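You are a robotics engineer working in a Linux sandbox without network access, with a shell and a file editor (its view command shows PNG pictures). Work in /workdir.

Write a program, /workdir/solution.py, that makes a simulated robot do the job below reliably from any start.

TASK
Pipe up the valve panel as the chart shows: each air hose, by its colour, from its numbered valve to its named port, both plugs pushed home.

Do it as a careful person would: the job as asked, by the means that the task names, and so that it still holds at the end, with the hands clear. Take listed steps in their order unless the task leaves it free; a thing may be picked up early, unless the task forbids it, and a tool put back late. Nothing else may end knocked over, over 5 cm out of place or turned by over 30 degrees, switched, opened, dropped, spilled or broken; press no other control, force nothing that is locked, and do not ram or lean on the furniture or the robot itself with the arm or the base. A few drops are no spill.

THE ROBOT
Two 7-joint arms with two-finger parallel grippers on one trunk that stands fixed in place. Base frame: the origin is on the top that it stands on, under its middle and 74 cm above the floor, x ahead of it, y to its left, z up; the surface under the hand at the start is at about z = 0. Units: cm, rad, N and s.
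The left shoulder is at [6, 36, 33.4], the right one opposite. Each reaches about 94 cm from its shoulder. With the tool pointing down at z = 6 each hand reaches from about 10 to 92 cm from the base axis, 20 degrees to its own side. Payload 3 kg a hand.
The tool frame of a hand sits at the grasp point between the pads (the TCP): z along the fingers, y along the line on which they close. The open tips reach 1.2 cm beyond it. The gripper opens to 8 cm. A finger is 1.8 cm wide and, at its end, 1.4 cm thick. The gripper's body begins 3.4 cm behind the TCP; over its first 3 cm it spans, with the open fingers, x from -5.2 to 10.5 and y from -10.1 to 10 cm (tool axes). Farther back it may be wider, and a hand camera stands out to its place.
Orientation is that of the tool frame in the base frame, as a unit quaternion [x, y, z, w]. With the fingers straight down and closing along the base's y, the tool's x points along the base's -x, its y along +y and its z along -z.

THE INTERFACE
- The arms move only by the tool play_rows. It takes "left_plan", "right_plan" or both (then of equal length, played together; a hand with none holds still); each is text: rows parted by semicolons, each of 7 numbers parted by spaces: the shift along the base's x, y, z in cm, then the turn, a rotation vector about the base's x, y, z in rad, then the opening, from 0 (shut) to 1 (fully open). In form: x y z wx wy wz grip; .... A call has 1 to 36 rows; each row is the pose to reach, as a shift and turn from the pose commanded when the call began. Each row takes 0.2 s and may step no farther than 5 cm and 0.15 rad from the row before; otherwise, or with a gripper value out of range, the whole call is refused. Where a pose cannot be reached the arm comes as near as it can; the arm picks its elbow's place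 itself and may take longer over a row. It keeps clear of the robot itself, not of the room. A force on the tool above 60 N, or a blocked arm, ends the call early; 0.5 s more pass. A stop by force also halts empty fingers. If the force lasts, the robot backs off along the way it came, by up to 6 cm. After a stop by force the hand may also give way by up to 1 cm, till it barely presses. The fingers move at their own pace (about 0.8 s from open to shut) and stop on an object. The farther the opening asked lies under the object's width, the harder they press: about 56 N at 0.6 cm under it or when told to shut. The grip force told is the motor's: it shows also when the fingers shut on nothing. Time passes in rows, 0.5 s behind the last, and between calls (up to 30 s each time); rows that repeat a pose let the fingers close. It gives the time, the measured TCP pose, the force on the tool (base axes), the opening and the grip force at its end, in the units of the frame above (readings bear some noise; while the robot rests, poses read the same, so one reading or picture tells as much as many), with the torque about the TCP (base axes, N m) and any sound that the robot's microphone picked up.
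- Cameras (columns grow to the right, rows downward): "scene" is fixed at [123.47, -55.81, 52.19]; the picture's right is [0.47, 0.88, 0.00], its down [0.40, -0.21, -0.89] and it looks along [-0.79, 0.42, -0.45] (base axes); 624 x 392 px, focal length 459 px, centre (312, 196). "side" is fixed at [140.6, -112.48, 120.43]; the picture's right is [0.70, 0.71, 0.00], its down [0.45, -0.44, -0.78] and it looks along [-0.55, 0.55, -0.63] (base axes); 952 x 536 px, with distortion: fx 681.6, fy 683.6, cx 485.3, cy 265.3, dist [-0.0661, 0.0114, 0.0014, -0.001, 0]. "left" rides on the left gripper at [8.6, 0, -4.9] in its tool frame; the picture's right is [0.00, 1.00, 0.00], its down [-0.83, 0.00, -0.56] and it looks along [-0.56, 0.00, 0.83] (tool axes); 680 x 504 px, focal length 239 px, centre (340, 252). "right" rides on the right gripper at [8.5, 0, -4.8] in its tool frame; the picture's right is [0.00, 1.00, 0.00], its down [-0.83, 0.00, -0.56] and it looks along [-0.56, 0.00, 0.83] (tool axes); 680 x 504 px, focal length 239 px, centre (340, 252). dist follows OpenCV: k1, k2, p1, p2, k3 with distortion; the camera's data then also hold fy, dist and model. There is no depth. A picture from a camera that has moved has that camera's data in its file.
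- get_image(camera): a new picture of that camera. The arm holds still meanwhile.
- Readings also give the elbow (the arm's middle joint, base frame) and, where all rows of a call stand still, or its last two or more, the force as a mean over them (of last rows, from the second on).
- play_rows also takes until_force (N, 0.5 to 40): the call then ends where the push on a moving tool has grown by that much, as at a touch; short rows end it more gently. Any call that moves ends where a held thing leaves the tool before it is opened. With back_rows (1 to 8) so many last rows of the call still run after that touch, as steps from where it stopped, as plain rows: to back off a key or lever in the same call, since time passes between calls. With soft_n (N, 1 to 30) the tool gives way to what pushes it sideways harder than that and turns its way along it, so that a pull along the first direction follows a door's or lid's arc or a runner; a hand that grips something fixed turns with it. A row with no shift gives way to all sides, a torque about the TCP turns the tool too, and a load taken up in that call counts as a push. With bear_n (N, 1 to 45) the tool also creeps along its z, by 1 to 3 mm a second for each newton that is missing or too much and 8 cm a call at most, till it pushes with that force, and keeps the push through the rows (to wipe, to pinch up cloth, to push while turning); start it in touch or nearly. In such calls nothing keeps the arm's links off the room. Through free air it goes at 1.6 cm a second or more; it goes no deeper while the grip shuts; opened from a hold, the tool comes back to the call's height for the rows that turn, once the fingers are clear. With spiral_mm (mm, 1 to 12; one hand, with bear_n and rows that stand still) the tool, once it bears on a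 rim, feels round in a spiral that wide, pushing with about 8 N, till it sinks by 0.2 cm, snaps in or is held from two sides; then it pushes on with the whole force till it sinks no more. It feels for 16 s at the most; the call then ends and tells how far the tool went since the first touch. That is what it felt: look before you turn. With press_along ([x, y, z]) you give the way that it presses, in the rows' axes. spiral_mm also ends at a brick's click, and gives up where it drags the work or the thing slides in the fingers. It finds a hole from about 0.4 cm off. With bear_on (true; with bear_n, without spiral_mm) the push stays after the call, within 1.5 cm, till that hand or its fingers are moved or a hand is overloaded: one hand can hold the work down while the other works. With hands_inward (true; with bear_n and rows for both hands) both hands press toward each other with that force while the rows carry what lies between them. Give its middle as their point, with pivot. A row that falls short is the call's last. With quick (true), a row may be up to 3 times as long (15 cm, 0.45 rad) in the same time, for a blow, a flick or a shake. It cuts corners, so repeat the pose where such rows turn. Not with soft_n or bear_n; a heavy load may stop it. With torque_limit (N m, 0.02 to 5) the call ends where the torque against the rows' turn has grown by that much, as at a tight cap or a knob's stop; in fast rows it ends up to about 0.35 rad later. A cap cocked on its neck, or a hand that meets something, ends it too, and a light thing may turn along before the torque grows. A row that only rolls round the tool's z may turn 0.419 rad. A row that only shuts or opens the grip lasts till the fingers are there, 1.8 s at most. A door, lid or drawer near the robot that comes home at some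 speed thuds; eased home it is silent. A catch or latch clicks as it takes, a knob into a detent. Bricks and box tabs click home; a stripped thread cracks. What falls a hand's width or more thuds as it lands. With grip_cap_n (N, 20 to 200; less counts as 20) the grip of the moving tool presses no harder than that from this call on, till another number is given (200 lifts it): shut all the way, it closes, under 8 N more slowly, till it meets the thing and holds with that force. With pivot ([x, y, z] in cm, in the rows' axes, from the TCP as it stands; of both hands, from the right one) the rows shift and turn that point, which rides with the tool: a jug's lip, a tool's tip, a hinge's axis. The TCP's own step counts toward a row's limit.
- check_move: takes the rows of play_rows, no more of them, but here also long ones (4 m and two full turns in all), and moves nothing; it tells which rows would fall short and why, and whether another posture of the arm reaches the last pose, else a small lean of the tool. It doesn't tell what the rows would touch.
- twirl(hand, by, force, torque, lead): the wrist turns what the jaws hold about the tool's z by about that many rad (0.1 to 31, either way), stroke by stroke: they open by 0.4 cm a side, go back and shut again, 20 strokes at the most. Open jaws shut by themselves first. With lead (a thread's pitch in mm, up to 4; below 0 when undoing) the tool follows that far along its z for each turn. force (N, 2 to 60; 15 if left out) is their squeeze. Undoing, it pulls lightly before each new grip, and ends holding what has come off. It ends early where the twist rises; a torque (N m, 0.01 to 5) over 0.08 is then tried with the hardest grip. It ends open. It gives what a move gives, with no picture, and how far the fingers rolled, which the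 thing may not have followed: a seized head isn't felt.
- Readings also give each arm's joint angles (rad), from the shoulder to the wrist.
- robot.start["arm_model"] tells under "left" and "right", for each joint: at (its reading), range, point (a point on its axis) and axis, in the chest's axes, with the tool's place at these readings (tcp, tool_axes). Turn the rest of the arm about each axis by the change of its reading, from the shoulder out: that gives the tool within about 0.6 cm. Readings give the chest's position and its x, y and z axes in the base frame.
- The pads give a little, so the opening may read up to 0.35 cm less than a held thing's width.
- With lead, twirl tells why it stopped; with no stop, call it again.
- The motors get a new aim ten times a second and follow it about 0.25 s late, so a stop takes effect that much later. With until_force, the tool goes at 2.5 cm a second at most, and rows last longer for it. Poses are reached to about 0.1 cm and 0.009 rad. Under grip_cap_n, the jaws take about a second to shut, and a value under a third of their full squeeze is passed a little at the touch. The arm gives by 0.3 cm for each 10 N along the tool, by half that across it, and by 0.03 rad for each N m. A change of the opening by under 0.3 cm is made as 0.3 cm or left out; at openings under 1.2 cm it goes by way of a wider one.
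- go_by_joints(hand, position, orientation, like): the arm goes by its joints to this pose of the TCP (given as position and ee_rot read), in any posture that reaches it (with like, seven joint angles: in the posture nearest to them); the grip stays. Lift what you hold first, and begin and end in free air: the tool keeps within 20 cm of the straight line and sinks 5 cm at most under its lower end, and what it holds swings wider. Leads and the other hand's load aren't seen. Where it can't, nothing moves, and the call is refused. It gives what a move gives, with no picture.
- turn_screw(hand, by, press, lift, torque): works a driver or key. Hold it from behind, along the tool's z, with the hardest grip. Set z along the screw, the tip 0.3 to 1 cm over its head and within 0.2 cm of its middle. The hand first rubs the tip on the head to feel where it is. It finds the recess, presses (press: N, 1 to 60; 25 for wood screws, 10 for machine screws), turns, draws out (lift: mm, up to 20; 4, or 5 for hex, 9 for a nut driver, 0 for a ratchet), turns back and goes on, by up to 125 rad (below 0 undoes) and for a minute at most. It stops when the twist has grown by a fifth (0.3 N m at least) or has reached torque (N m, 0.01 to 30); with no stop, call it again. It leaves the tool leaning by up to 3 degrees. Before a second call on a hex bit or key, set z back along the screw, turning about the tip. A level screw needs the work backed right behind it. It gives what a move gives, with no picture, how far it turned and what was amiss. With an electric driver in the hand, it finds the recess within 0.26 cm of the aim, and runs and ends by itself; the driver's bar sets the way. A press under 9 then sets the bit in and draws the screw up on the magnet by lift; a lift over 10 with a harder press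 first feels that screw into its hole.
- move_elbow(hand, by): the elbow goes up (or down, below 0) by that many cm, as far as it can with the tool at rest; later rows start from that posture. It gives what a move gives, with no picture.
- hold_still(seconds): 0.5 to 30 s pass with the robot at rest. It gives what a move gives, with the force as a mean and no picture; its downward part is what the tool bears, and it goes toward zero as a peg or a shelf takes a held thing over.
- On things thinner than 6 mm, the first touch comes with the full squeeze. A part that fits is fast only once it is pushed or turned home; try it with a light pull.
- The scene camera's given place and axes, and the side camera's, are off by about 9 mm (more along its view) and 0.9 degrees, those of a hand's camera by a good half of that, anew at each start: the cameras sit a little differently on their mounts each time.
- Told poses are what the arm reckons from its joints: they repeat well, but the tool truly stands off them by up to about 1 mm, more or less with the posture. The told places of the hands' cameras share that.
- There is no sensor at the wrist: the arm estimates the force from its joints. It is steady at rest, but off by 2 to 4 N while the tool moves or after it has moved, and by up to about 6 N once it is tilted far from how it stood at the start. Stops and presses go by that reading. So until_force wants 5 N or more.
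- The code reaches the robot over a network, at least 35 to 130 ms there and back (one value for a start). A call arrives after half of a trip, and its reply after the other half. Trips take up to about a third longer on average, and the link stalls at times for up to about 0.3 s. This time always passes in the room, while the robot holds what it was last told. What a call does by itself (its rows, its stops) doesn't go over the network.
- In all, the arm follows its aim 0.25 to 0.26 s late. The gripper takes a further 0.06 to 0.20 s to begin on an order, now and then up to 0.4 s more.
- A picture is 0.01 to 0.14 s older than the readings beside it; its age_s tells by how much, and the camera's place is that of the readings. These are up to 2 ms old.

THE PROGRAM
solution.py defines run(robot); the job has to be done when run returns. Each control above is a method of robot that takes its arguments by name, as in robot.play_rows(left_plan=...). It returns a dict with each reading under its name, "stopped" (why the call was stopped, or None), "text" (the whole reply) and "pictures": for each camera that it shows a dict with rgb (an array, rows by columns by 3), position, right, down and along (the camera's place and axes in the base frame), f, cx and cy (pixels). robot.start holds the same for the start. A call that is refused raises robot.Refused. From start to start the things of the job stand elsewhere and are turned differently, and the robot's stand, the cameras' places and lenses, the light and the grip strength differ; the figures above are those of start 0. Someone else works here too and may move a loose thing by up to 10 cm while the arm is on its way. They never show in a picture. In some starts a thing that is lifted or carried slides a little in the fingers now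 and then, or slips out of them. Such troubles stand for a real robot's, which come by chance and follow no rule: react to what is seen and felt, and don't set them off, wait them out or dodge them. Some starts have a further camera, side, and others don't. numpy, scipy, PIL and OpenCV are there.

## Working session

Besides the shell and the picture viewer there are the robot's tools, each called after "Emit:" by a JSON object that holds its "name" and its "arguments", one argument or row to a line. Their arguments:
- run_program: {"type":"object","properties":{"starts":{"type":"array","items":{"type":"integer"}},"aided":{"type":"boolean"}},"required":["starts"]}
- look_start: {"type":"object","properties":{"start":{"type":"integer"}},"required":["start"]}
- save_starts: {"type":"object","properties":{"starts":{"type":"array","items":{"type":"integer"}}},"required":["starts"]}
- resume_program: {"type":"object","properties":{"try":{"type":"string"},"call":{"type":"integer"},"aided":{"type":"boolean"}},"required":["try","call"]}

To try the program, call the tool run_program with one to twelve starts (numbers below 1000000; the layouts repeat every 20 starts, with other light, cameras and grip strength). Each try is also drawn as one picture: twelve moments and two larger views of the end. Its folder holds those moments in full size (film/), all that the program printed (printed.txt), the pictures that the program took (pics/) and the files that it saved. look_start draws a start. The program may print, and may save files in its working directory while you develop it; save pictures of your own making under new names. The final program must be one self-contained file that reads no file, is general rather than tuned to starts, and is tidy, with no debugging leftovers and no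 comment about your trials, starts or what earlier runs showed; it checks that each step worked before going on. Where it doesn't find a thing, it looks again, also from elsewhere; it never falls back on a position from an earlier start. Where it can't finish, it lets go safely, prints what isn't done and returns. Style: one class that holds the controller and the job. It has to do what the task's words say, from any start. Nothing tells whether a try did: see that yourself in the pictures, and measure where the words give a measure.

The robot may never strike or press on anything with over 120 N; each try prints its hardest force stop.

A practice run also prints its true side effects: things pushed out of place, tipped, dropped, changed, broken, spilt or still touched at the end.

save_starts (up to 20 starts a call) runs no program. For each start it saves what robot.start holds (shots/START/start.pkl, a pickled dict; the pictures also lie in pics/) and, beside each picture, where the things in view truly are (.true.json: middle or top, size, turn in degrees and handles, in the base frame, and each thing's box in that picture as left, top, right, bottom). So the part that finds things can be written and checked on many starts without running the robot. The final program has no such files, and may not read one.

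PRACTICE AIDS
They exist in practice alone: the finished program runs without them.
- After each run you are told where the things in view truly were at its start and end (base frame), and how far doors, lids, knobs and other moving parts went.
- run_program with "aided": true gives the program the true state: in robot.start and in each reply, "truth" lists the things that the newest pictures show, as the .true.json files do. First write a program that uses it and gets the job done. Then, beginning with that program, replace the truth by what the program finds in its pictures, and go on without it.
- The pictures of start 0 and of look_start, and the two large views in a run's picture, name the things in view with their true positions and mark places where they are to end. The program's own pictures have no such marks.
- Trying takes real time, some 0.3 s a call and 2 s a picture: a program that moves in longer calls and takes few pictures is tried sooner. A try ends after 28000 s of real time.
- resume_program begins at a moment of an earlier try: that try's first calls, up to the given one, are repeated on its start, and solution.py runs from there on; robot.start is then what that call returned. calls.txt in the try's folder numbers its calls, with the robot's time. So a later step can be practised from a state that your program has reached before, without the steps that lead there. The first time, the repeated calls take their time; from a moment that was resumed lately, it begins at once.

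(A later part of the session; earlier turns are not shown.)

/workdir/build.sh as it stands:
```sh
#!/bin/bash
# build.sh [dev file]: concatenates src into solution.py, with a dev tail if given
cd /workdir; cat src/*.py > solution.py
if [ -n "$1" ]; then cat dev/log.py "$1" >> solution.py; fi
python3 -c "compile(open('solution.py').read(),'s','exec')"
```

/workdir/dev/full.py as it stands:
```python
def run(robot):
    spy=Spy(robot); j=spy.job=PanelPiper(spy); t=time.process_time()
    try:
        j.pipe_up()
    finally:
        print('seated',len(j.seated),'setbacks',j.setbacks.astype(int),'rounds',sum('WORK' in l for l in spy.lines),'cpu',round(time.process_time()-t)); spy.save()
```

```bash
cd /workdir && cat src/b_panel.py src/c_hoses.py src/c_tchart.py; ./build.sh dev/full.py
```

```text
# ---------------------------------------------------------------- the panel
# Panel coordinates run from the first valve's socket: along the row, into the panel, up.


def make_panel(fit):
    """The panel from its first socket's place, its yaw, its pitch and the first port's offset."""
    along, inward = level(fit[3]), level(fit[3] + np.pi / 2)
    offsets = np.r_[np.arange(ROWS) * fit[4], fit[5] + np.arange(ROWS) * fit[4]]
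    return Bag(fit=fit, origin=fit[:3], along=along, inward=inward, heading=bearing(inward),
               axes=np.column_stack([along, inward, UP]), length=offsets[-1], pitch=fit[4],
               sockets=fit[:3] + offsets[:, None] * along, table=fit[2] - SOCKET_HEIGHT)


def on_table(panel, along, out, height=0.0):
    """The point so far along the panel, out from its face and above the table."""
    return panel.origin + panel.axes @ [along, -out, height - SOCKET_HEIGHT]


def guess_panel(views):
    """A rough panel from overhead views, by its row of white valves with black coils; or None."""
    xs, ys = span(-10, 115, 0.5), span(-80, 80, 0.5)
    tops = []
    for view in views:
        pixels = project(view, lattice(VALVE_TOP * UP, level(0), level(np.pi / 2), xs, ys))
        grey = sample(view.rgb, pixels).mean(-1) / np.median(view.rgb)
        tops.append(np.float32(in_frame(view, pixels) * np.clip(grey - 1, -0.6, 0.4)))
    x, y = np.meshgrid(span(-17, 17, 0.5), span(-17, 17, 0.5))
    best, found = 0.2, None
    for yaw in np.radians(np.arange(0, 360, 1.5)):
        along, depth = x * np.cos(yaw) + y * np.sin(yaw), y * np.cos(yaw) - x * np.sin(yaw)
        comb = np.cos(2 * np.pi * along / PITCH) * (abs(along) < PITCH * ROWS / 2)
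        valves, coils = ramp(abs(depth - 2.7), 2.5, 2.0), ramp(abs(depth - 6.5), 1.8, 1.3)
        kernel = comb * (valves - coils) + 0.4 * np.maximum(comb, 0) * (valves - 1.45 * coils)
        score = np.max([cv2.filter2D(top, -1, 2 * kernel / abs(kernel).sum()) for top in tops], 0)
        if score.max() > best:
            best, (row, column) = score.max(), np.unravel_index(score.argmax(), score.shape)
            first = np.array([xs[column], ys[row], SOCKET_HEIGHT]) - 3 * PITCH * level(yaw)
            found = make_panel(np.r_[first, yaw, PITCH, FIRST_PORT])
    return found


def ring_pattern():
    radius = np.hypot(*np.meshgrid(span(-1.35, 1.35, 0.05), span(-1.35, 1.35, 0.05)))
    pattern = np.zeros(radius.shape + (3,)) + (30, 35, 42)
    for edge, colour in ((1.1, (160, 160, 165)), (0.8, (20, 80, 160)), (0.36, (15, 15, 15))):
        pattern += ramp(radius, edge + 0.025, edge - 0.025)[..., None] * (colour - pattern)
    return cv2.GaussianBlur(pattern.astype(np.float32), (0, 0), 1.4)


RING_PATTERN = ring_pattern()


def sockets_in_view(view, panel):
    rays = panel.sockets - view.place
    return np.flatnonzero(in_frame(view, project(view, panel.sockets), 12)
                          & (unit(rays) @ panel.inward > 0.3))


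def find_rings(view, panel, wide, tall):
    """Numbers and pixels of the empty sockets that show near where the panel puts them."""
    columns, rows = span(-1.35 - wide, 1.35 + wide, 0.05), span(-1.35 - tall, 1.35 + tall, 0.05)
    numbers, pixels = [], []
    for number in sockets_in_view(view, panel):
        socket = panel.sockets[number]
        patch = sample(view.rgb, project(view, lattice(socket, panel.along, UP, columns, rows)))
        score = cv2.matchTemplate(patch.astype(np.float32), RING_PATTERN, cv2.TM_CCOEFF_NORMED)
        row, column = np.unravel_index(score.argmax(), score.shape)
        if score.max() < 0.78 or not (0 < row < len(score) - 1 and 0 < column < len(score.T) - 1):
            continue
        fine = [(after - before) / (4 * peak - 2 * before - 2 * after) for before, peak, after
                in (score[row, column - 1:column + 2], score[row - 1:row + 2, column])]
        shift = (np.array([column, row]) + fine) * 0.05 - [wide, tall]
        numbers.append(number)
        pixels.append(project(view, socket + shift[0] * panel.along + shift[1] * UP))
    return numbers, np.array(pixels)


def adjust(panel, mounts, sightings):
    """Fits the panel and the hand cameras' mounting errors to all sightings of sockets."""
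    def misfits(values):
        sockets = make_panel(values[:6]).sockets
        errors = dict(zip(HANDS, values[6:].reshape(2, 6)))
        parts = [(values[4:6] - [PITCH, FIRST_PORT]) * [0.5, 0.06],
                 values[6:] * np.tile([0.2, 0.2, 0.1, 15, 15, 15], 2)]
        for view, numbers, pixels in sightings:
            seen = project(remount(view, errors[view.camera]), sockets[numbers])
            distance = np.linalg.norm(sockets[numbers] - view.place, axis=1, keepdims=True)
            parts.append(((seen - pixels) * np.minimum(distance, 25) / view.focal).ravel())
        return np.concatenate(parts)

    start = np.r_[panel.fit, mounts["left"], mounts["right"]]
    values = least_squares(misfits, start, loss="soft_l1", f_scale=0.1, x_scale="jac").x
    return make_panel(values[:6]), dict(zip(HANDS, values[6:].reshape(2, 6)))


# ---------------------------------------------------------------- the hoses


def hue_and_chroma(colours):
    red, green, blue = np.moveaxis(colours, -1, 0)
    a, b = red - (green + blue) / 2, 0.866 * (green - blue)
    return (np.degrees(np.arctan2(b, a)) + 60) % 360 - 60, np.hypot(a, b)


def split_red_from_orange(hues):
    split = 11.0
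    for _ in range(6):
        red, orange = hues[abs(hues - split + 9) < 9], hues[abs(hues - split - 9) < 9]
        if min(len(red), len(orange)) > 100:
            split = (np.median(red) + np.median(orange)) / 2
    return split


def name_hues(hue, split):
    bands = {"red": (split - 22, split), "orange": (split, split + 20), "yellow": (split + 20, 65),
             "green": (105, 170), "blue": (190, 235)}
    return {colour: ramp(hue, low - 2, low + 2) * ramp(hue, high + 2, high - 2)
            for colour, (low, high) in bands.items()}


def map_table(view, panel, middle, size, step, split=None):
    """The table from above, as one layer of likeness (0 to 1) for each hose colour."""
    corner = middle - size[0] / 2 * panel.along + size[1] / 2 * panel.inward
    points = lattice(corner, panel.along, -panel.inward, *(span(0, side, step) for side in size))
    pixels, coarse = project(view, points), cv2.resize(points, (2 * size[0], 2 * size[1]))
    sight = np.min([room_distance(panel, coarse + part * (view.place - coarse))
                    for part in span(0, 0.7, 0.1)], axis=0)
    seen = in_frame(view, pixels) & (cv2.resize(sight, points.shape[1::-1]) > 0.8)
    picture = sample(cv2.GaussianBlur(view.rgb, (0, 0), 0.6), pixels)
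    picture[~seen] = np.median(picture[seen], axis=0) if seen.any() else 128
    balanced = picture / np.median(picture, axis=(0, 1))
    grey = np.uint8(np.clip(100 * balanced.mean(-1), 1, 255))
    ground = cv2.medianBlur(cv2.morphologyEx(cv2.blur(grey, (3, 3)), cv2.MORPH_CLOSE,
                                             disc(1.5 / step)), 2 * round(4.5 / step) + 1)
    hue, chroma = hue_and_chroma(balanced * 100 / np.maximum(ground, 80)[..., None])
    light, neutral = grey / np.maximum(ground, 70), ramp(chroma, 0.2, 0.1)
    split = split or split_red_from_orange(hue[chroma > 0.3])
    signs = {colour: (share * chroma, 0.33) for colour, share in name_hues(hue, split).items()}
    plates = np.maximum(abs(points[..., 0] - 2) - 4, abs(abs(points[..., 1]) - 36)) < 11
    ridge = grey / cv2.morphologyEx(grey, cv2.MORPH_OPEN, disc(1.2 / step)) - 1
    signs["white"] = neutral * ramp(light, 0.96, 1.05) * np.minimum(ridge - 0.05, 0.25), 0.2
    signs["black"] = neutral * np.minimum(0.7 - light, 0.34) * ~plates, 0.34
    layers = {}
    for colour, (sign, least) in signs.items():
        full = max(np.quantile(sign * seen, 1 - 2 / (size[0] * size[1])), least)
        layers[colour] = ramp(sign * seen, 0.25 * full, 0.8 * full)
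    others = {colour: np.max([layers[name] for name in layers if name != colour], axis=0)
              for colour in layers}
    return Bag(corner=corner, axes=np.column_stack([panel.along, -panel.inward]) / step, step=step,
               points=points, layers=layers, others=others, seen=seen, split=split, picture=picture)


def read_map(table, layer, points):
    pixels = (points - table.corner) @ table.axes
    return map_coordinates(layer, np.moveaxis(pixels[..., ::-1], -1, 0), order=1, mode="nearest")


def patch(place, heading, lengthwise, crosswise):
    """The points of a level rectangle, laid out about a place and a heading."""
    return lattice(place, level(heading), level(heading + np.pi / 2), lengthwise, crosswise)


def crowding(table, colour, place, heading, long, wide):
    """The area (cm2) that other hoses cover in a rectangle with these half sides."""
    points = patch(place, heading, span(-long, long, 0.2), span(-wide, wide, 0.2))
    return 0.04 * (read_map(table, table.others[colour], points) > 0.6).sum()


def hemmed_in(table, plug):
    """Whether another hose lies where the fingers have to stand beside this plug."""
    middle = plug.place - GRIP_BACK * level(plug.heading)
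    return crowding(table, plug.colour, middle, plug.heading, 1.2, 2.6) > 0.15


def centre_on_hose(table, colour, place, heading):
    """The middle of the hose that passes near a place; None if there is none."""
    points = patch(place, heading, span(-0.8, 0.8, 0.2), span(-1.5, 1.5, 0.05))
    profile = np.convolve(read_map(table, table.layers[colour], points).mean(1),
                          np.hanning(17) / 8, "same")
    return points[profile.argmax()].mean(0) if profile.max() > 0.3 else None


def follow(table, gain, place):
    """The smooth line from a place that gathers the most gain: its score and its points."""
    bends, headings = span(-0.5, 0.5, 0.1), np.arange(6) * np.pi / 3
    lines, scores = np.tile(place, (6, 1, 1)), np.zeros(6)
    best, line = 0, lines[0]
    for _ in range(HOSE_LENGTH + 8):
        headings = (headings[:, None] + bends).ravel()
        lines = np.repeat(lines, len(bends), axis=0)
        ends = lines[:, -1] + np.column_stack([np.cos(headings), np.sin(headings), 0 * headings])
        again = np.linalg.norm(lines - ends[:, None], axis=-1).min(1) < 0.8
        scores = (scores[:, None] - 3 * bends ** 2).ravel() + read_map(table, gain, ends) - again
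        order = np.argsort(-scores)
        cells = np.round(np.column_stack([ends[:, :2] * 3, headings * 5])) @ [1e6, 1e3, 1]
        keep = order[np.sort(np.unique(cells[order], return_index=True)[1])[:80]]
        lines = np.concatenate([lines, ends[:, None]], axis=1)[keep]
        headings, scores = headings[keep], scores[keep]
        if scores[0] > best:
            best, line = scores[0], lines[0]
    return best, line


def find_hose(table, colour):
    """Points a centimetre apart along the hose of this colour, as far as it shows."""
    layer = cv2.GaussianBlur(table.layers[colour], (0, 0), 0.15 / table.step)
    covered = np.maximum(table.others[colour], ~table.seen)
    gain = np.maximum(layer, 0.15 * covered) - 0.25
    _, pieces, sizes, _ = cv2.connectedComponentsWithStats(np.uint8(layer > 0.4))
    found = [(0, np.empty((0, 3)))]
    for piece in 1 + np.argsort(-sizes[1:, cv2.CC_STAT_AREA])[:3]:
        seed = table.points[pieces == piece][layer[pieces == piece].argmax()]
        if not any((np.linalg.norm(line - seed, axis=1) < 1).any() for _, line in found):
            found.append(follow(table, gain, follow(table, gain, seed)[1][-1]))
    return max(found, key=lambda pair: pair[0])[1]


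def plug_pattern():
    """Where a plug and its hose's end show their colour from above, and how much that counts."""
    lengthwise, crosswise = span(-4.0, 3.4, 0.15), span(-1.35, 1.35, 0.15)
    ahead, aside = np.meshgrid(lengthwise, abs(crosswise))
    radius = np.interp(ahead, [-2.3, -1.6], [0.33, 0.78])
    shown = ramp(aside - radius, 0.15, -0.15) * ramp(ahead, 0.9, 0.6)
    weight = np.where(ahead < -2.6, 0.6, 1.0) * ~((aside < 0.5) & (ahead > 0.9) & (ahead < 2.3))
    return Bag(lengthwise=lengthwise, crosswise=crosswise, shown=shown,
               weight=weight / np.linalg.norm(weight * shown))


PLUG_PATTERN = plug_pattern()


def fit_plug(table, colour, place, heading):
    """The plug of this colour near a place and heading, with the share of it that fits badly."""
    pattern, nudges = PLUG_PATTERN, 0.03 * np.eye(3)

    def misfits(values):
        points = patch(np.r_[values[:2], 0], values[2], pattern.lengthwise, pattern.crosswise)
        shown = read_map(table, table.layers[colour], points)
        return (pattern.weight * (shown - pattern.shown)).ravel()

    def slopes(values):
        return np.transpose([misfits(values + n) - misfits(values - n) for n in nudges]) / 0.06

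    spots = patch(place, heading, span(-2.4, 1.8, 0.6), span(-1, 1, 0.5)).reshape(-1, 3)
    start = min((np.r_[spot[:2], heading + swing] for spot in spots for swing in (-0.3, 0, 0.3)),
                key=lambda values: (misfits(values) ** 2).sum())
    fit = least_squares(misfits, start, slopes, max_nfev=15)
    return Bag(colour=colour, place=np.r_[fit.x[:2], table.corner[2]], heading=fit.x[2],
               doubt=2 * fit.cost)


# ---------------------------------------------------------------- the chart


def chart_plane(panel):
    down = -0.5 * panel.inward - 0.866 * UP
    return lattice(on_table(panel, 30, -12), panel.along, down, span(-20, 24, 0.1),
                   span(-27, -2, 0.1))


def label_plane(panel, socket):
    return lattice(socket, panel.along, -UP, span(-2.05, 2.05, 0.05), span(-3.8, -1.5, 0.05))


def word_shape(ink):
    """A word's picture cut to its ink and brought to one size, as a unit vector."""
    ink = ramp(ink, np.percentile(ink, 25), np.percentile(ink, 99) + 1e-3)
    left, top, width, height = cv2.boundingRect(np.uint8(ink > 0.45))
    word = cv2.resize(ink[top:top + max(height, 1), left:left + max(width, 1)], (64, 16))
    word = cv2.GaussianBlur(word, (0, 0), 1.0) - cv2.GaussianBlur(word, (0, 0), 6.0)
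    return unit(word.ravel() + 1e-9)


def read_chart(chart_view, label_view, panel):
    """For each colour the numbers of its valve's and its port's socket; None if unsure."""
    sheet = sample(chart_view.rgb, project(chart_view, chart_plane(panel)))
    sheet = np.float32(sheet / np.percentile(sheet, 75, axis=(0, 1)))
    (hue, chroma), grey = hue_and_chroma(sheet), sheet.mean(-1)
    shares = name_hues(hue, split_red_from_orange(hue[chroma > 0.3]))
    masks = {colour: share * chroma > 0.22 for colour, share in shares.items()}
    masks["black"] = (grey < 0.45) & (chroma < 0.12) & (masks["red"].mean(0) > 0.01)
    middles, spreads = {}, []
    for colour, mask in masks.items():
        mask = cv2.morphologyEx(np.uint8(mask), cv2.MORPH_OPEN, disc(4))
        spots = np.argwhere(mask)[:, ::-1]
        if len(spots) < 600:
            return None
        ends = [spots[abs(spots[:, 0] - x) < 15].mean(0) for x in np.percentile(spots[:, 0], [1, 99])]
        middles[colour] = np.mean(ends, axis=0)
        spreads.append(ends[1] - ends[0])
    bar, colours = np.median(spreads, axis=0), sorted(middles, key=lambda c: middles[c][1])
    places = np.array([middles[colour] for colour in colours])
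    gaps = np.diff(places[:, 1])
    rows = np.r_[0, np.cumsum(np.round(gaps / np.median(gaps)))].astype(int)
    if rows[-1] >= ROWS or len(set(rows)) < len(rows):
        return None
    down, first = np.polyfit(rows, places, 1)
    labels = np.array([word_shape(sample(label_view.rgb, project(
        label_view, label_plane(panel, socket))).mean(-1)) for socket in panel.sockets[ROWS:]])
    best, chart = 0.45, None
    for white in set(range(rows[-1] - ROWS + 1, ROWS)) - set(rows):
        order = sorted(zip([*rows, white], [*colours, "white"]))
        words = np.array([word_shape(-sample(grey, lattice(
            first + row * down, bar, down, span(0.565, 1.08, 0.004), span(-0.5, 0.5, 0.04))))
            for row, _ in order])
        likeness = words @ labels.T
        valves, ports = linear_sum_assignment(-likeness)
        if likeness[valves, ports].min() > best:
            best = likeness[valves, ports].min()
            chart = {order[valve][1]: (valve, ROWS + port) for valve, port in zip(valves, ports)}
    return chart
```

View /workdir/start0/pics/000_side.png

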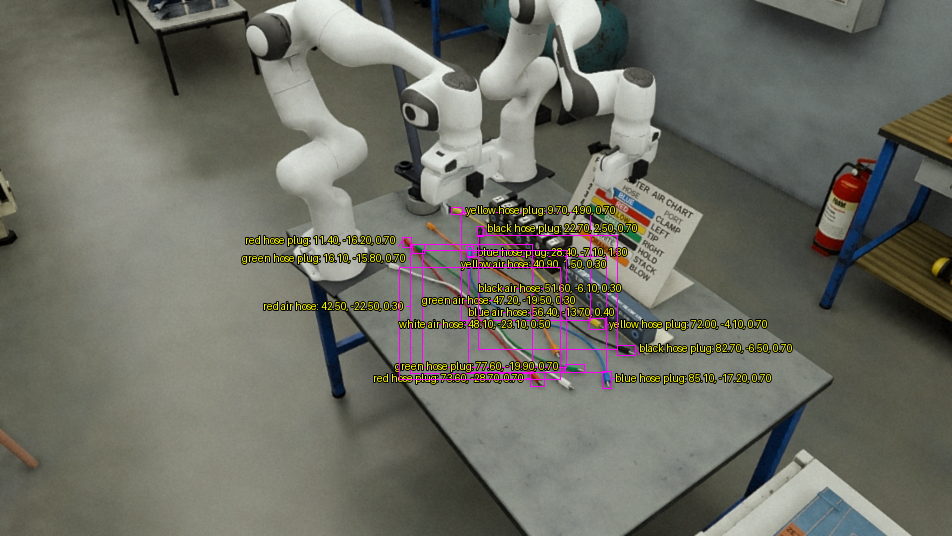

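Emit:
{"name": "run_program", "arguments": {
  "starts": [3],
  "aided": true
}}

```text
start 3: the program ran to its end; ended at 2336 s after 1253 calls; force stops 0; side effects: none; picture: runs/010_start3/film.png
truly, at the start (base frame, cm): blue air hose middle [29.0, -16.6, -0.2]; blue hose plug middle [25.8, 13.8, 0.1], turned -152.0 degrees; blue hose plug middle [37.7, -46.7, 0.1], turned -14.0 degrees; red air hose middle [18.9, 10.0, -0.3]; red hose plug middle [23.9, 40.9, 0.1], turned -171.0 degrees; red hose plug middle [17.1, -20.9, 0.1], turned 171.0 degrees; yellow air hose middle [36.0, 7.3, -0.2]; yellow hose plug middle [41.4, 38.6, 0.1], turned 31.0 degrees; yellow hose plug middle [28.6, -23.4, 0.1], turned -112.0 degrees; green air hose middle [28.4, 4.3, -0.3]; green hose plug middle [32.6, 34.4, 0.1], turned -47.0 degrees; green hose plug middle [23.3, -26.5, 0.1], turned -175.0 degrees; black air hose middle [38.2, -4.4, -0.2]; black hose plug middle [35.1, 23.8, 0.1], turned -49.0 degrees; black hose plug middle [37.2, -33.7, 0.1], turned -138.0 degrees; white air hose middle [22.4, -6.2, -0.3]
truly, at the end (base frame, cm): blue air hose middle [31.4, 2.2, 1.0]; blue hose plug middle [44.5, 24.8, 3.3], turned -44.0 degrees; blue hose plug middle [41.0, -17.7, 3.3], turned -104.0 degrees; red air hose middle [28.1, 6.9, 1.2]; red hose plug middle [44.1, 20.6, 3.3], turned 7.0 degrees; red hose plug middle [41.7, -9.3, 3.3], turned -120.0 degrees; yellow air hose middle [33.8, -5.6, 0.3]; yellow hose plug middle [43.8, 16.4, 3.3], turned -88.0 degrees; yellow hose plug middle [23.7, -20.0, 0.1], turned 132.0 degrees; green air hose middle [29.2, -3.5, 1.0]; green hose plug middle [43.4, 12.2, 3.3], turned -19.0 degrees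; green hose plug middle [40.3, -26.0, 3.3], turned 137.0 degrees; black air hose middle [27.7, -8.7, 1.0]; black hose plug middle [43.1, 8.0, 3.3], turned -42.0 degrees; black hose plug middle [40.6, -21.9, 3.3], turned -133.0 degrees; white air hose middle [30.0, -17.7, 1.1]
REFUSED go_by_joints it found no way there; nothing moved
REFUSED go_by_joints it found no way there; nothing moved
REFUSED go_by_joints it found no way there; nothing moved
REFUSED go_by_joints it found no way there; nothing moved
REFUSED go_by_joints it found no way there; nothing moved
REFUSED go_by_joints it found no way there; nothing moved
REFUSED go_by_joints it found no way there; nothing moved
REFUSED go_by_joints it found no way there; nothing moved
REFUSED go_by_joints it found no way there; nothing moved
REFUSED go_by_joints it found no way there; nothing moved
REFUSED go_by_joints it found no way there; nothing moved
REFUSED go_by_joints it found no way there; nothing moved
REFUSED go_by_joints it found no way there; nothing moved
REFUSED go_by_joints it found no way there; nothing moved
REFUSED go_by_joints it found no way there; nothing moved
REFUSED go_by_joints it found no way there; nothing moved
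REFUSED go_by_joints it found no way there; nothing moved
REFUSED go_by_joints it found no way there; nothing moved
REFUSED go_by_joints it found no way there; nothing moved
REFUSED go_by_joints it found no way there; nothing moved
REFUSED go_by_joints it found no way there; nothing moved
REFUSED go_by_joints it found no way there; nothing moved
REFUSED go_by_joints it found no way there; nothing moved
REFUSED go_by_joints it found no way there; nothing moved
REFUSED go_by_joints it found no way there; nothing moved
REFUSED go_by_joints it found no way there; nothing moved
REFUSED go_by_joints it found no way there; nothing moved
REFUSED go_by_joints it found no way there; nothing moved
REFUSED go_by_joints it found no way there; nothing moved
REFUSED go_by_joints it found no way there; nothing moved
REFUSED go_by_joints it found no way there; nothing moved
REFUSED go_by_joints it found no way there; nothing moved
REFUSED go_by_joints it found no way there; nothing moved
REFUSED go_by_joints it found no way there; nothing moved
seated 11 setbacks [ 0  4  0  0  0  0  0  0  9  0  0  2 10 10] rounds 70 cpu 135
```

```bash
cd /workdir; grep '^#' runs/010_start3/log.txt | cut -c1-170 | head -150
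```

```text
# 66 WORK black 10 [58.95 -3.14 -3.4 ] -1.03 0.27 66 True None
#    66 shift (right 23 -1.15 0.00 8.05 [-14.12 -12.71   0.  ])
#    69 close [ 0. -0.  0.]
#    73 touch -0.01 0.46
#    74 carried True inhand (-15.75 -11.98 -6.43) tilt 76
# 81 WORK blue 9 [71.98 -1.59 -3.4 ] -1.29 0.05 66 True (right (0.38 False) 3.26)
#    86 close [-0.06  0.07  0.12] 0.08 False err (0.01 -0.04 0.02)
#    89 touch -0.05
#    90 held inhand (1.16 -0.02 -0.82) tilt 90
#    91 carried True inhand (1.09 -0.02 -0.84) tilt 90
#    92 mouth inhand (1.11 -0.02 -0.83) tilt 90
#    93 push 12 [-0.    0.84  0.07] False inhand (1.06 -0.00 -0.90) tilt 88
#    94 push 26 [0.02 1.28 0.1 ] True inhand (1.13 -0.03 -0.93) tilt 88
# 104 WORK black 4 [ 1.59 -9.54 -3.4 ] 2.63 0.19 67 True None
#    104 shift (right 0 0 0.00 0.00 [-3.14 -2.48  0.  ])
#    107 close [0.02 0.22 0.12]
#    111 touch -0.01 1.46
#    112 carried True inhand (-0.31 0.24 -0.52) tilt 87
# 120 WORK black 4 [ -1.31 -12.03  -3.4 ] 2.71 0.09 66 True None
#    120 shift (left 0 0 -0.00 2.50 [-13.13  -4.86   0.  ])
#    128 close [-0.03  0.25  0.12]
#    132 touch -0.02 1.49
#    133 carried True inhand (-0.26 0.08 -0.54) tilt 86
# 142 WORK orange 12 [ 64.42 -10.41  -3.4 ] -0.89 0.04 67 True None
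#    142 shift (left 0 -0.40 0.64 1.50 [ 3.51 -1.92  0.  ])
#    145 close [ 0.   -0.02  0.12]
#    149 touch -0.07 1.57
#    150 carried True
# 158 WORK orange 6 [  4.97 -13.01  -3.4 ] 1.59 0.03 67 True (left (0.32 True) 1.39)
#    163 close [-0.02 -0.23  0.12] 0.02 False
#    166 touch -0.04
#    167 held
#    168 carried True
#    169 mouth
#    170 push 12 [0.06 0.93 0.02] False
#    171 push 26 [0.08 1.45 0.03] True
# 178 WORK orange 12 [ 68.34 -13.29  -3.4 ] -1.29 0.03 65 True None
#    178 shift (right 0 0 -0.34 0.35 [-3.98  0.43  0.  ])
# 192 WORK yellow 2 [-13.23  -5.18  -3.4 ] 1.51 0.05 66 True (right (0.38 False) 1.98)
#    196 close [0.22 0.1  0.12] 0.07 False err (-0.06 0.02 0.02)
#    199 touch -0.05
#    200 held inhand (1.03 0.02 -0.83) tilt 90
#    201 carried True inhand (1.13 0.01 -0.82) tilt 91
#    202 mouth inhand (1.13 0.05 -0.80) tilt 91
#    203 push 12 [0.01 0.89 0.03] False inhand (1.05 -0.05 -0.86) tilt 89
#    204 push 26 [0.01 1.36 0.03] True inhand (1.08 0.00 -0.86) tilt 89
# 213 WORK yellow 8 [ 49.29 -15.15  -3.4 ] -1.93 0.04 65 False False
#    213 shift (left 0 0 0.00 2.50 [3.64 1.66 0.  ])
#    220 close [0.16 0.29 0.12]
#    224 touch 0.55 1.49
#    225 carried True inhand (-0.43 -0.37 -1.10) tilt 87
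# 234 WORK yellow 8 [ 53.25 -13.53  -3.4 ] -2.03 0.05 65 False False
#    234 shift (left 5 0 0.00 1.25 [-6.95  0.87  0.  ])
#    237 close [0. 0. 0.]
#    241 touch -0.05 0.46
#    242 carried True inhand (4.10 2.41 -0.47) tilt 88
# 250 WORK black 10 [41.47 -1.55 -3.4 ] -1.68 0.30 68 True None
#    250 shift (left 9 0.40 0.34 3.40 [ -0.74 -13.98   0.  ])
#    253 close [0. 0. 0.]
#    257 touch -0.02 0.46
#    258 carried True inhand (6.54 -0.36 -1.77) tilt 74
# 266 WORK yellow 8 [ 47.09 -13.44  -3.4 ] -2.79 0.01 65 True (left (0.38 False) 1.73)
#    269 close [-0.04 -0.07  0.12] 0.06 False err (-0.02 -0.12 0.02)
#    272 touch 1.86
# 277 WORK yellow 8 [ 47.13 -13.39  -3.4 ] -2.80 0.01 65 False False
#    277 shift (left 5 -0.40 0.00 2.29 [-4.   -0.15  0.  ])
#    280 close [ 0.02 -0.05  0.  ]
#    284 touch 0.45 0.49
#    285 carried True inhand (-4.72 1.62 -1.71) tilt 80
# 292 WORK orange 12 [ 68.54 -13.31  -3.4 ] -1.30 0.03 65 False False
#    292 shift (left 0 0 0.64 0.87 [-3.97  0.5   0.  ])
# 301 WORK yellow 8 [ 43.  -14.1  -3.4] 3.12 0.02 65 True (left (0.32 True) 0.92)
#    304 close [ 0.   -0.04  0.12] 0.02 False err (0.01 -0.08 0.02)
#    307 touch -0.03
#    308 held inhand (1.01 0.03 -0.78) tilt 90
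#    309 carried True inhand (1.12 -0.01 -0.84) tilt 90
#    310 mouth inhand (1.03 -0.01 -0.78) tilt 90
#    311 push 12 [ 0.06  0.87 -0.02] False inhand (1.09 -0.06 -0.78) tilt 90
#    312 push 26 [ 0.05  0.93 -0.  ] False inhand (1.03 -0.09 -0.80) tilt 89
#    313 push 36 [0.05 1.05 0.01] False inhand (1.01 -0.09 -0.81) tilt 89
#    314 push 45 [0.05 1.07 0.01] False inhand (0.99 -0.09 -0.81) tilt 89
#    321 mouth inhand (1.02 -0.03 -0.82) tilt 90
#    322 push 12 [-0.05  0.85  0.01] False inhand (1.02 -0.02 -0.81) tilt 89
#    323 push 26 [-0.04  0.98  0.03] False inhand (0.98 -0.01 -0.83) tilt 89
#    324 push 36 [-0.02  1.08  0.04] False inhand (0.99 -0.11 -0.84) tilt 89
#    325 push 45 [-0.01  1.11  0.04] False inhand (1.06 -0.10 -0.84) tilt 88
#    333 mouth inhand (1.03 -0.09 -0.83) tilt 90
#    334 push 12 [ 0.01  0.02 -0.53] False inhand (1.05 -0.05 -0.87) tilt 90
#    336 carried True inhand (0.99 0.06 -0.85) tilt 91
# 343 WORK yellow 8 [33.15 -1.38 -3.4 ] -0.79 0.35 40 False False
#    343 shift (left 5 0.40 0.64 2.87 [  7.16 -12.03   0.  ])
#    348 close [-0.1  -0.11  0.  ]
#    352 touch -0.02 0.49
#    353 carried True inhand (7.90 -2.05 -6.75) tilt 80
# 361 WORK green 3 [ -8.92 -13.5   -3.4 ] 1.20 0.04 66 True (right (0.32 True) 1.48)
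#    368 close [-0.15 -0.24  0.12] 0.02 False err (-0.03 0.03 0.02)
#    371 touch -0.01
#    372 held inhand (1.07 -0.01 -0.76) tilt 90
#    373 carried True inhand (1.05 0.08 -0.89) tilt 90
#    374 mouth inhand (1.04 0.03 -0.82) tilt 90
#    375 push 12 [ 0.03  0.82 -0.01] False inhand (1.05 0.03 -0.79) tilt 90
#    376 push 26 [0.01 1.39 0.01] True inhand (0.88 0.04 -0.81) tilt 89
# 385 WORK green 11 [ 53.97 -18.11  -3.4 ] -1.40 0.08 65 False False
#    385 shift (left 0 -0.40 0.34 13.15 [-0.66  3.94  0.  ])
#    391 close [-0.13  0.24  0.12]
#    395 touch 0.47 1.51
#    396 carried True inhand (0.32 0.16 -1.39) tilt 90
# 404 WORK green 11 [ 53.89 -13.82  -3.4 ] -1.19 0.17 65 False False
#    404 shift (left 0 0 0.00 0.00 [-10.     0.08   0.  ])
#    407 close [-0.2   0.77  0.12]
#    411 touch -0.05 1.49
#    412 carried True inhand (-0.55 0.38 -0.38) tilt 77
# 420 WORK green 11 [ 46.56 -13.17  -3.4 ] -0.51 0.17 64 False False
#    420 shift (left 0 0 0.00 2.50 [ 6.95 -0.81  0.  ])
#    423 close [ 0.44 -0.3   0.12]
#    426 touch 1.70 2.40
# 431 WORK green 11 [ 46.58 -13.05  -3.4 ] -0.50 0.18 65 False False
#    431 shift (left 0 0 0.00 3.50 [ 6.96 -0.75  0.  ])
#    434 close [-0.01 -0.07  0.12]
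#    438 touch 1.01 0.89
#    439 carried False inhand (1.35 -0.89 -5.64) tilt 76
# 444 WORK blue 0 [ 11.82 -19.24  -3.4 ] 1.32 0.23 65 False False
#    444 shift (right 0 0 0.00 2.50 [-5.58  4.22  0.  ])
#    450 close [-0.08 -0.46  0.12]
#    454 touch 0.58 1.46
#    455 carried True inhand (0.10 0.59 -0.90) tilt 101
# 463 WORK blue 0 [  5.87 -14.9   -3.4 ] 1.26 0.03 65 True (right (0.32 True) 0.79)
#    466 close [-0.   -0.12  0.12] 0.01 False err (-0.02 -0.03 0.02)
#    469 touch -0.02
#    470 held inhand (1.08 -0.03 -0.87) tilt 90
#    471 carried True inhand (1.07 -0.05 -0.94) tilt 90
#    472 mouth inhand (1.03 0.01 -0.89) tilt 90
#    473 push 12 [0.04 0.89 0.13] False inhand (1.06 0.00 -0.93) tilt 89
#    474 push 26 [0.01 1.43 0.12] True inhand (1.02 0.02 -0.92) tilt 88
# 484 WORK black 10 [ 44.09 -18.12  -3.4 ] -1.61 0.28 65 True (left (0.32 True) 1.49)
#    490 close [-0.07 -0.05  0.12] 0.04 False err (-0.01 -0.06 0.02)
#    493 touch -0.03
#    494 held inhand (0.95 0.06 -0.77) tilt 90
#    495 carried True inhand (0.96 -0.09 -0.86) tilt 90
#    496 mouth inhand (0.97 -0.04 -0.81) tilt 90
#    497 push 12 [-0.09  0.98  0.04] False inhand (0.96 -0.09 -0.84) tilt 88
#    498 push 26 [-0.09  1.25  0.06] False inhand (0.89 -0.08 -0.86) tilt 88
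#    499 push 36 [-0.04  1.49  0.06] True inhand (0.95 -0.03 -0.86) tilt 88
# 510 WORK black 4 [ -8.05 -15.79  -3.4 ] 1.53 0.22 65 True (right (0.32 True) 1.51)
#    518 close [-0.   -0.21  0.12] 0.04 False err (0.04 -0.05 0.02)
#    521 touch -0.00
#    522 held inhand (0.94 -0.04 -0.85) tilt 90
#    523 carried True inhand (0.89 0.01 -0.83) tilt 90
#    524 mouth inhand (0.97 0.06 -0.92) tilt 90
#    525 push 12 [0.05 0.92 0.08] False inhand (0.89 0.04 -0.88) tilt 89
```

View /workdir/runs/010_start3/film.png

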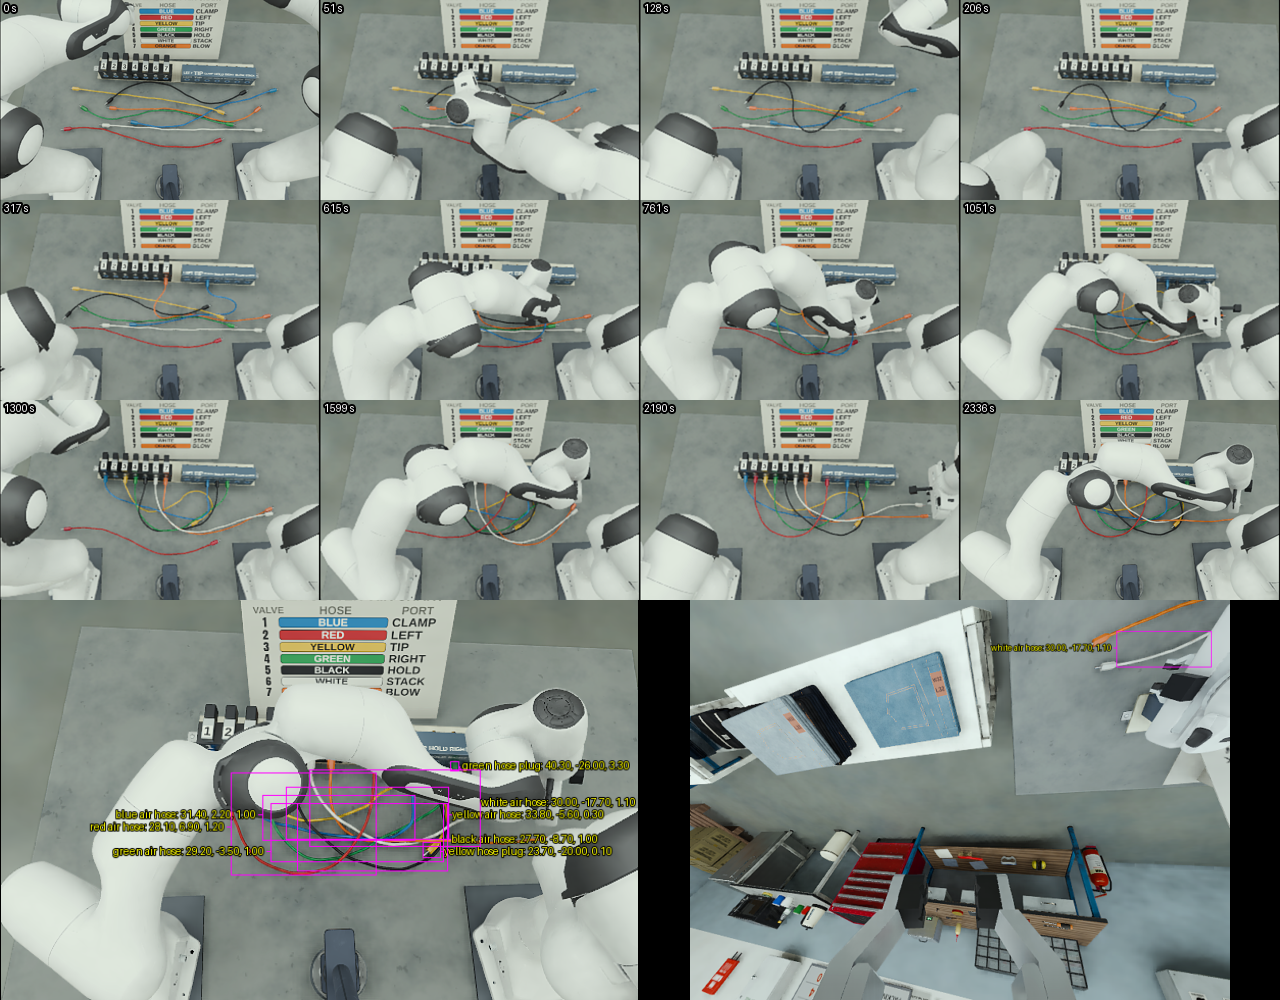

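```bash
cd /workdir && ls -ld --time-style=full-iso runs/00[789]* | awk '{print $7,$9}' | cut -c1-8,19- | tr '\n' ' '; echo; grep '^#' runs/010_start3/log.txt | cut -c1-140 | tail -n +151 | grep -v -e 'held' -e mouth -e carried.True -e 'push 12' -e 'close' | head -120
```

```text
02:54:49 runs/007_start0 02:54:48 runs/007_start3 02:56:35 runs/008_start1 02:56:52 runs/008_start10 02:56:39 runs/008_start2 02:57:11 runs/008_start4 02:56:55 runs/008_start5 02:56:39 runs/008_start6 02:56:34 runs/008_start7 02:56:54 runs/008_start8 02:56:51 runs/008_start9 02:58:57 runs/009_start11 02:58:45 runs/009_start12 02:59:12 runs/009_start13 02:58:40 runs/009_start14 02:58:38 runs/009_start15 02:58:47 runs/009_start16 02:58:58 runs/009_start17 02:58:55 runs/009_start18 02:58:42 runs/009_start19 
#    526 push 26 [0.05 1.29 0.1 ] False inhand (0.92 0.08 -0.90) tilt 89
#    527 push 36 [0.04 1.52 0.1 ] True inhand (0.90 -0.00 -0.90) tilt 89
# 538 WORK orange 12 [ 68.71 -13.06  -3.4 ] -1.12 0.04 65 True None
#    538 shift (left 0 -0.40 0.64 2.40 [-3.99 -0.23  0.  ])
#    550 touch -0.07 1.54
# 559 WORK orange 12 [ 66.11 -12.29  -3.4 ] -1.23 0.04 64 True None
#    559 shift (left 0 0 0.64 2.24 [3.78 1.32 0.  ])
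# 565 WORK white 13 [ 63.6  -19.44  -3.4 ] -1.35 0.06 68 True None
#    565 shift (left 5 -1.15 -0.34 3.90 [-11.91   7.35   0.  ])
#    572 touch 0.80 0.00
# 577 WORK green 11 [ 45.78 -13.01  -3.4 ] -1.40 0.05 65 False False
#    577 shift (left 0 0 -0.00 4.07 [ 3.9  -0.87  0.  ])
#    584 touch 0.51 1.38
# 592 WORK green 11 [ 49.36 -13.62  -3.4 ] -1.48 0.02 65 True (left (0.32 True) 1.13)
#    598 touch -0.04
#    603 push 26 [0.06 0.98 0.04] False inhand (1.01 -0.06 -0.84) tilt 87
#    604 push 36 [0.08 0.99 0.03] False inhand (1.00 -0.15 -0.83) tilt 87
#    605 push 45 [ 0.05  1.48 -0.06] True inhand (0.91 -0.15 -0.74) tilt 89
# 616 WORK orange 12 [ 66.11 -12.12  -3.4 ] -1.20 0.04 65 False False
#    616 shift (right 0 0.40 0.64 1.60 [3.74 1.43 0.  ])
#    625 touch -0.02 1.51
# 633 WORK white 13 [ 63.64 -20.11  -3.4 ] -1.35 0.05 68 False False
#    633 shift (left 12 -0.40 0.64 4.53 [5.46 8.38 0.  ])
#    644 touch -0.04 0.43
# 653 WORK white 5 [  6.62 -21.09  -3.4 ] 1.46 0.08 67 True (right (0.32 True) 1.46)
#    663 touch 0.01
#    668 push 26 [0.06 1.01 0.12] False
#    669 push 36 [0.05 1.36 0.08] True
# 679 WORK red 7 [ 46.45 -25.14  -3.4 ] -1.11 0.02 67 True (left (0.32 True) 1.44)
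#    688 touch -0.04
#    693 push 26 [-0.02  1.43 -0.05] True inhand (0.99 -0.07 -0.75) tilt 89
# 702 WORK red 1 [-14.8  -22.57  -3.4 ] 1.57 0.04 65 True None
#    702 shift (right 0 0.40 0.34 1.15 [4.97 4.93 0.  ])
# 714 WORK white 13 [ 69.56 -12.19  -3.4 ] -1.35 0.06 66 False False
#    714 shift (left 9 0 0.34 3.25 [-6.85 -1.46  0.  ])
# 725 WORK red 1 [-14.84 -22.55  -3.4 ] 1.57 0.04 65 False False
#    725 shift (left 0 0.40 0.34 1.37 [2.7  6.46 0.  ])
# 738 WORK white 13 [ 69.45 -12.29  -3.4 ] -1.34 0.06 65 False False
#    738 shift (left 9 0 0.34 3.33 [-6.91  1.1   0.  ])
# 747 WORK red 1 [-14.8  -22.51  -3.4 ] 1.57 0.03 65 True None
#    747 shift (right 0 0.40 0.34 1.58 [9.25 3.79 0.  ])
# 758 WORK orange 12 [ 69.29 -10.16  -3.4 ] -1.08 0.07 65 False False
#    758 shift (right 0 0 -0.34 12.38 [6.97 0.69 0.  ])
#    766 touch 1.39 2.38
# 772 WORK white 13 [ 69.62 -12.3   -3.4 ] -1.34 0.05 66 False False
#    772 shift (right 9 0 0.34 3.46 [-6.91  1.1   0.  ])
#    781 touch -0.01 0.49
# 791 WORK white 13 [ 63.42 -11.3   -3.4 ] -0.87 0.04 65 False False
#    791 shift (right 0 -0.40 0.64 14.94 [ 3.55 -1.85  0.  ])
#    797 touch 1.36 3.40
# 801 WORK orange 12 [62.56 -9.1  -3.4 ] -0.52 0.09 64 False False
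#    801 shift (right 0 0 -0.34 14.53 [13.88 -1.83  0.  ])
# 807 WORK white 13 [ 63.42 -11.28  -3.4 ] -0.86 0.04 65 False False
#    807 shift (right 0 -0.40 -0.34 13.16 [ 3.57 -1.8   0.  ])
#    815 touch 1.38 3.40
# 821 WORK yellow 8 [ 37.39 -18.32  -3.4 ] 2.20 0.17 65 False False
#    821 shift (left 0 0 0.00 3.35 [-0.63 -3.95  0.  ])
#    830 touch 0.50 1.49
#    831 carried False inhand (-0.37 0.09 -1.09) tilt 90
# 835 WORK orange 12 [62.55 -9.13 -3.4 ] -0.56 0.05 64 False False
#    835 shift (right 0 0 0.00 3.73 [ 9.86 -1.64  0.  ])
#    845 touch 1.40 2.40
# 851 WORK red 1 [-14.56 -22.58  -3.4 ] 1.57 0.03 65 False False
#    851 shift (right 0 0.40 0.34 2.15 [4.95 4.95 0.  ])
# 863 WORK white 13 [ 63.49 -11.31  -3.4 ] -0.84 0.04 65 False False
#    863 shift (left 0 -0.80 -0.34 14.06 [-9.45 -3.28  0.  ])
#    874 touch 1.33 5.29
# 879 WORK red 1 [-14.82 -22.45  -3.4 ] 1.57 0.03 65 True None
#    879 shift (right 7 0.80 -0.34 4.59 [1.8  3.57 0.  ])
#    889 touch -0.02 0.46
# 898 WORK red 1 [-12.74 -18.59  -3.4 ] 1.46 0.03 65 True (right (0.32 True) 1.12)
#    904 touch 0.01
#    909 push 26 [-0.    1.32  0.12] False inhand (0.88 -0.00 -0.92) tilt 88
#    910 push 36 [-0.02  1.52  0.1 ] True inhand (0.88 0.01 -0.90) tilt 88
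# 921 WORK orange 12 [62.62 -9.02 -3.4 ] -0.52 0.10 64 False False
#    921 shift (right 0 0 -0.00 2.63 [ 9.92 -1.27  0.  ])
#    929 touch 1.40 2.38
# 936 WORK yellow 8 [ 38.67 -19.58  -3.4 ] 2.18 0.01 64 False False
#    936 shift (right 0 0 0.00 6.21 [-3.91 -0.85  0.  ])
#    943 touch 0.57 1.32
# 951 WORK white 13 [ 63.51 -11.41  -3.4 ] -0.85 0.04 66 False False
#    951 shift (right 0 0.80 0.34 14.31 [ 6.99 -0.44  0.  ])
#    961 touch -0.01 1.40
# 970 WORK yellow 8 [ 38.27 -18.5   -3.4 ] 1.83 0.02 64 False False
#    970 shift (right 0 0 0.00 5.54 [13.52  3.62  0.  ])
#    979 touch 1.11 0.00
# 985 WORK orange 12 [72.26 -9.72 -3.4 ] -0.82 0.09 65 True None
#    985 shift (right 0 0 -0.34 1.58 [1.65 3.65 0.  ])
# 994 WORK yellow 8 [ 38.26 -18.23  -3.4 ] 1.86 0.02 64 False False
#    994 shift (right 0 0 0.00 7.99 [13.43  3.96  0.  ])
#    1003 touch 1.10 0.97
# 1013 WORK orange 12 [72.78 -9.67 -3.4 ] -0.91 0.09 65 False False
#    1013 shift (right 0 -0.40 0.64 3.37 [ 2.46 -3.15  0.  ])
#    1020 touch -0.06 1.57
# 1029 WORK yellow 8 [ 50.98 -15.62  -3.4 ] 2.58 0.08 65 False False
#    1029 shift (left 0 0 0.00 5.07 [-11.45  -8.05   0.  ])
#    1039 touch 0.47 1.59
#    1040 carried False inhand (-0.55 0.55 -0.85) tilt 87
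# 1044 WORK white 13 [ 69.76 -13.87  -3.4 ] -1.01 0.06 65 False False
#    1044 shift (right 5 0.40 0.64 14.86 [-1.95  3.49  0.  ])
#    1055 touch 0.52 0.43
# 1064 WORK white 13 [ 68.24 -10.33  -3.4 ] -0.98 0.07 66 True None
#    1064 shift (right 0 0.40 0.64 3.23 [5.82 3.89 0.  ])
#    1070 touch -0.03 1.57
# 1079 WORK white 13 [74.57 -6.32 -3.4 ] -1.12 0.07 66 True None
#    1079 shift (right 0 0 -0.34 3.00 [-0.23  3.99  0.  ])
#    1086 touch -0.02 1.49
# 1095 WORK white 13 [74.46 -2.22 -3.4 ] -1.12 0.09 65 True None
#    1095 shift (right 0 0.40 -0.00 1.16 [ 0.24 -3.99  0.  ])
#    1104 touch -0.02 1.49
# 1114 WORK white 13 [74.32 -6.41 -3.4 ] -1.11 0.09 66 True None
#    1114 shift (right 5 0.40 -0.00 2.71 [-2.78 -2.88  0.  ])
#    1123 touch -0.01 0.43
# 1133 WORK white 13 [71.66 -9.56 -3.4 ] -1.15 0.05 66 True None
#    1133 shift (right 0 -0.40 0.34 1.19 [2.73 2.92 0.  ])
#    1142 touch -0.01 1.51
# 1153 WORK white 13 [74.45 -6.61 -3.4 ] -1.44 0.07 65 True None
#    1153 shift (right 0 0 -0.00 0.38 [-3.46 -2.    0.  ])
#    1162 touch -0.02 1.49
# 1173 WORK white 13 [74.05 -8.09 -3.4 ] -1.58 0.08 65 True None
```

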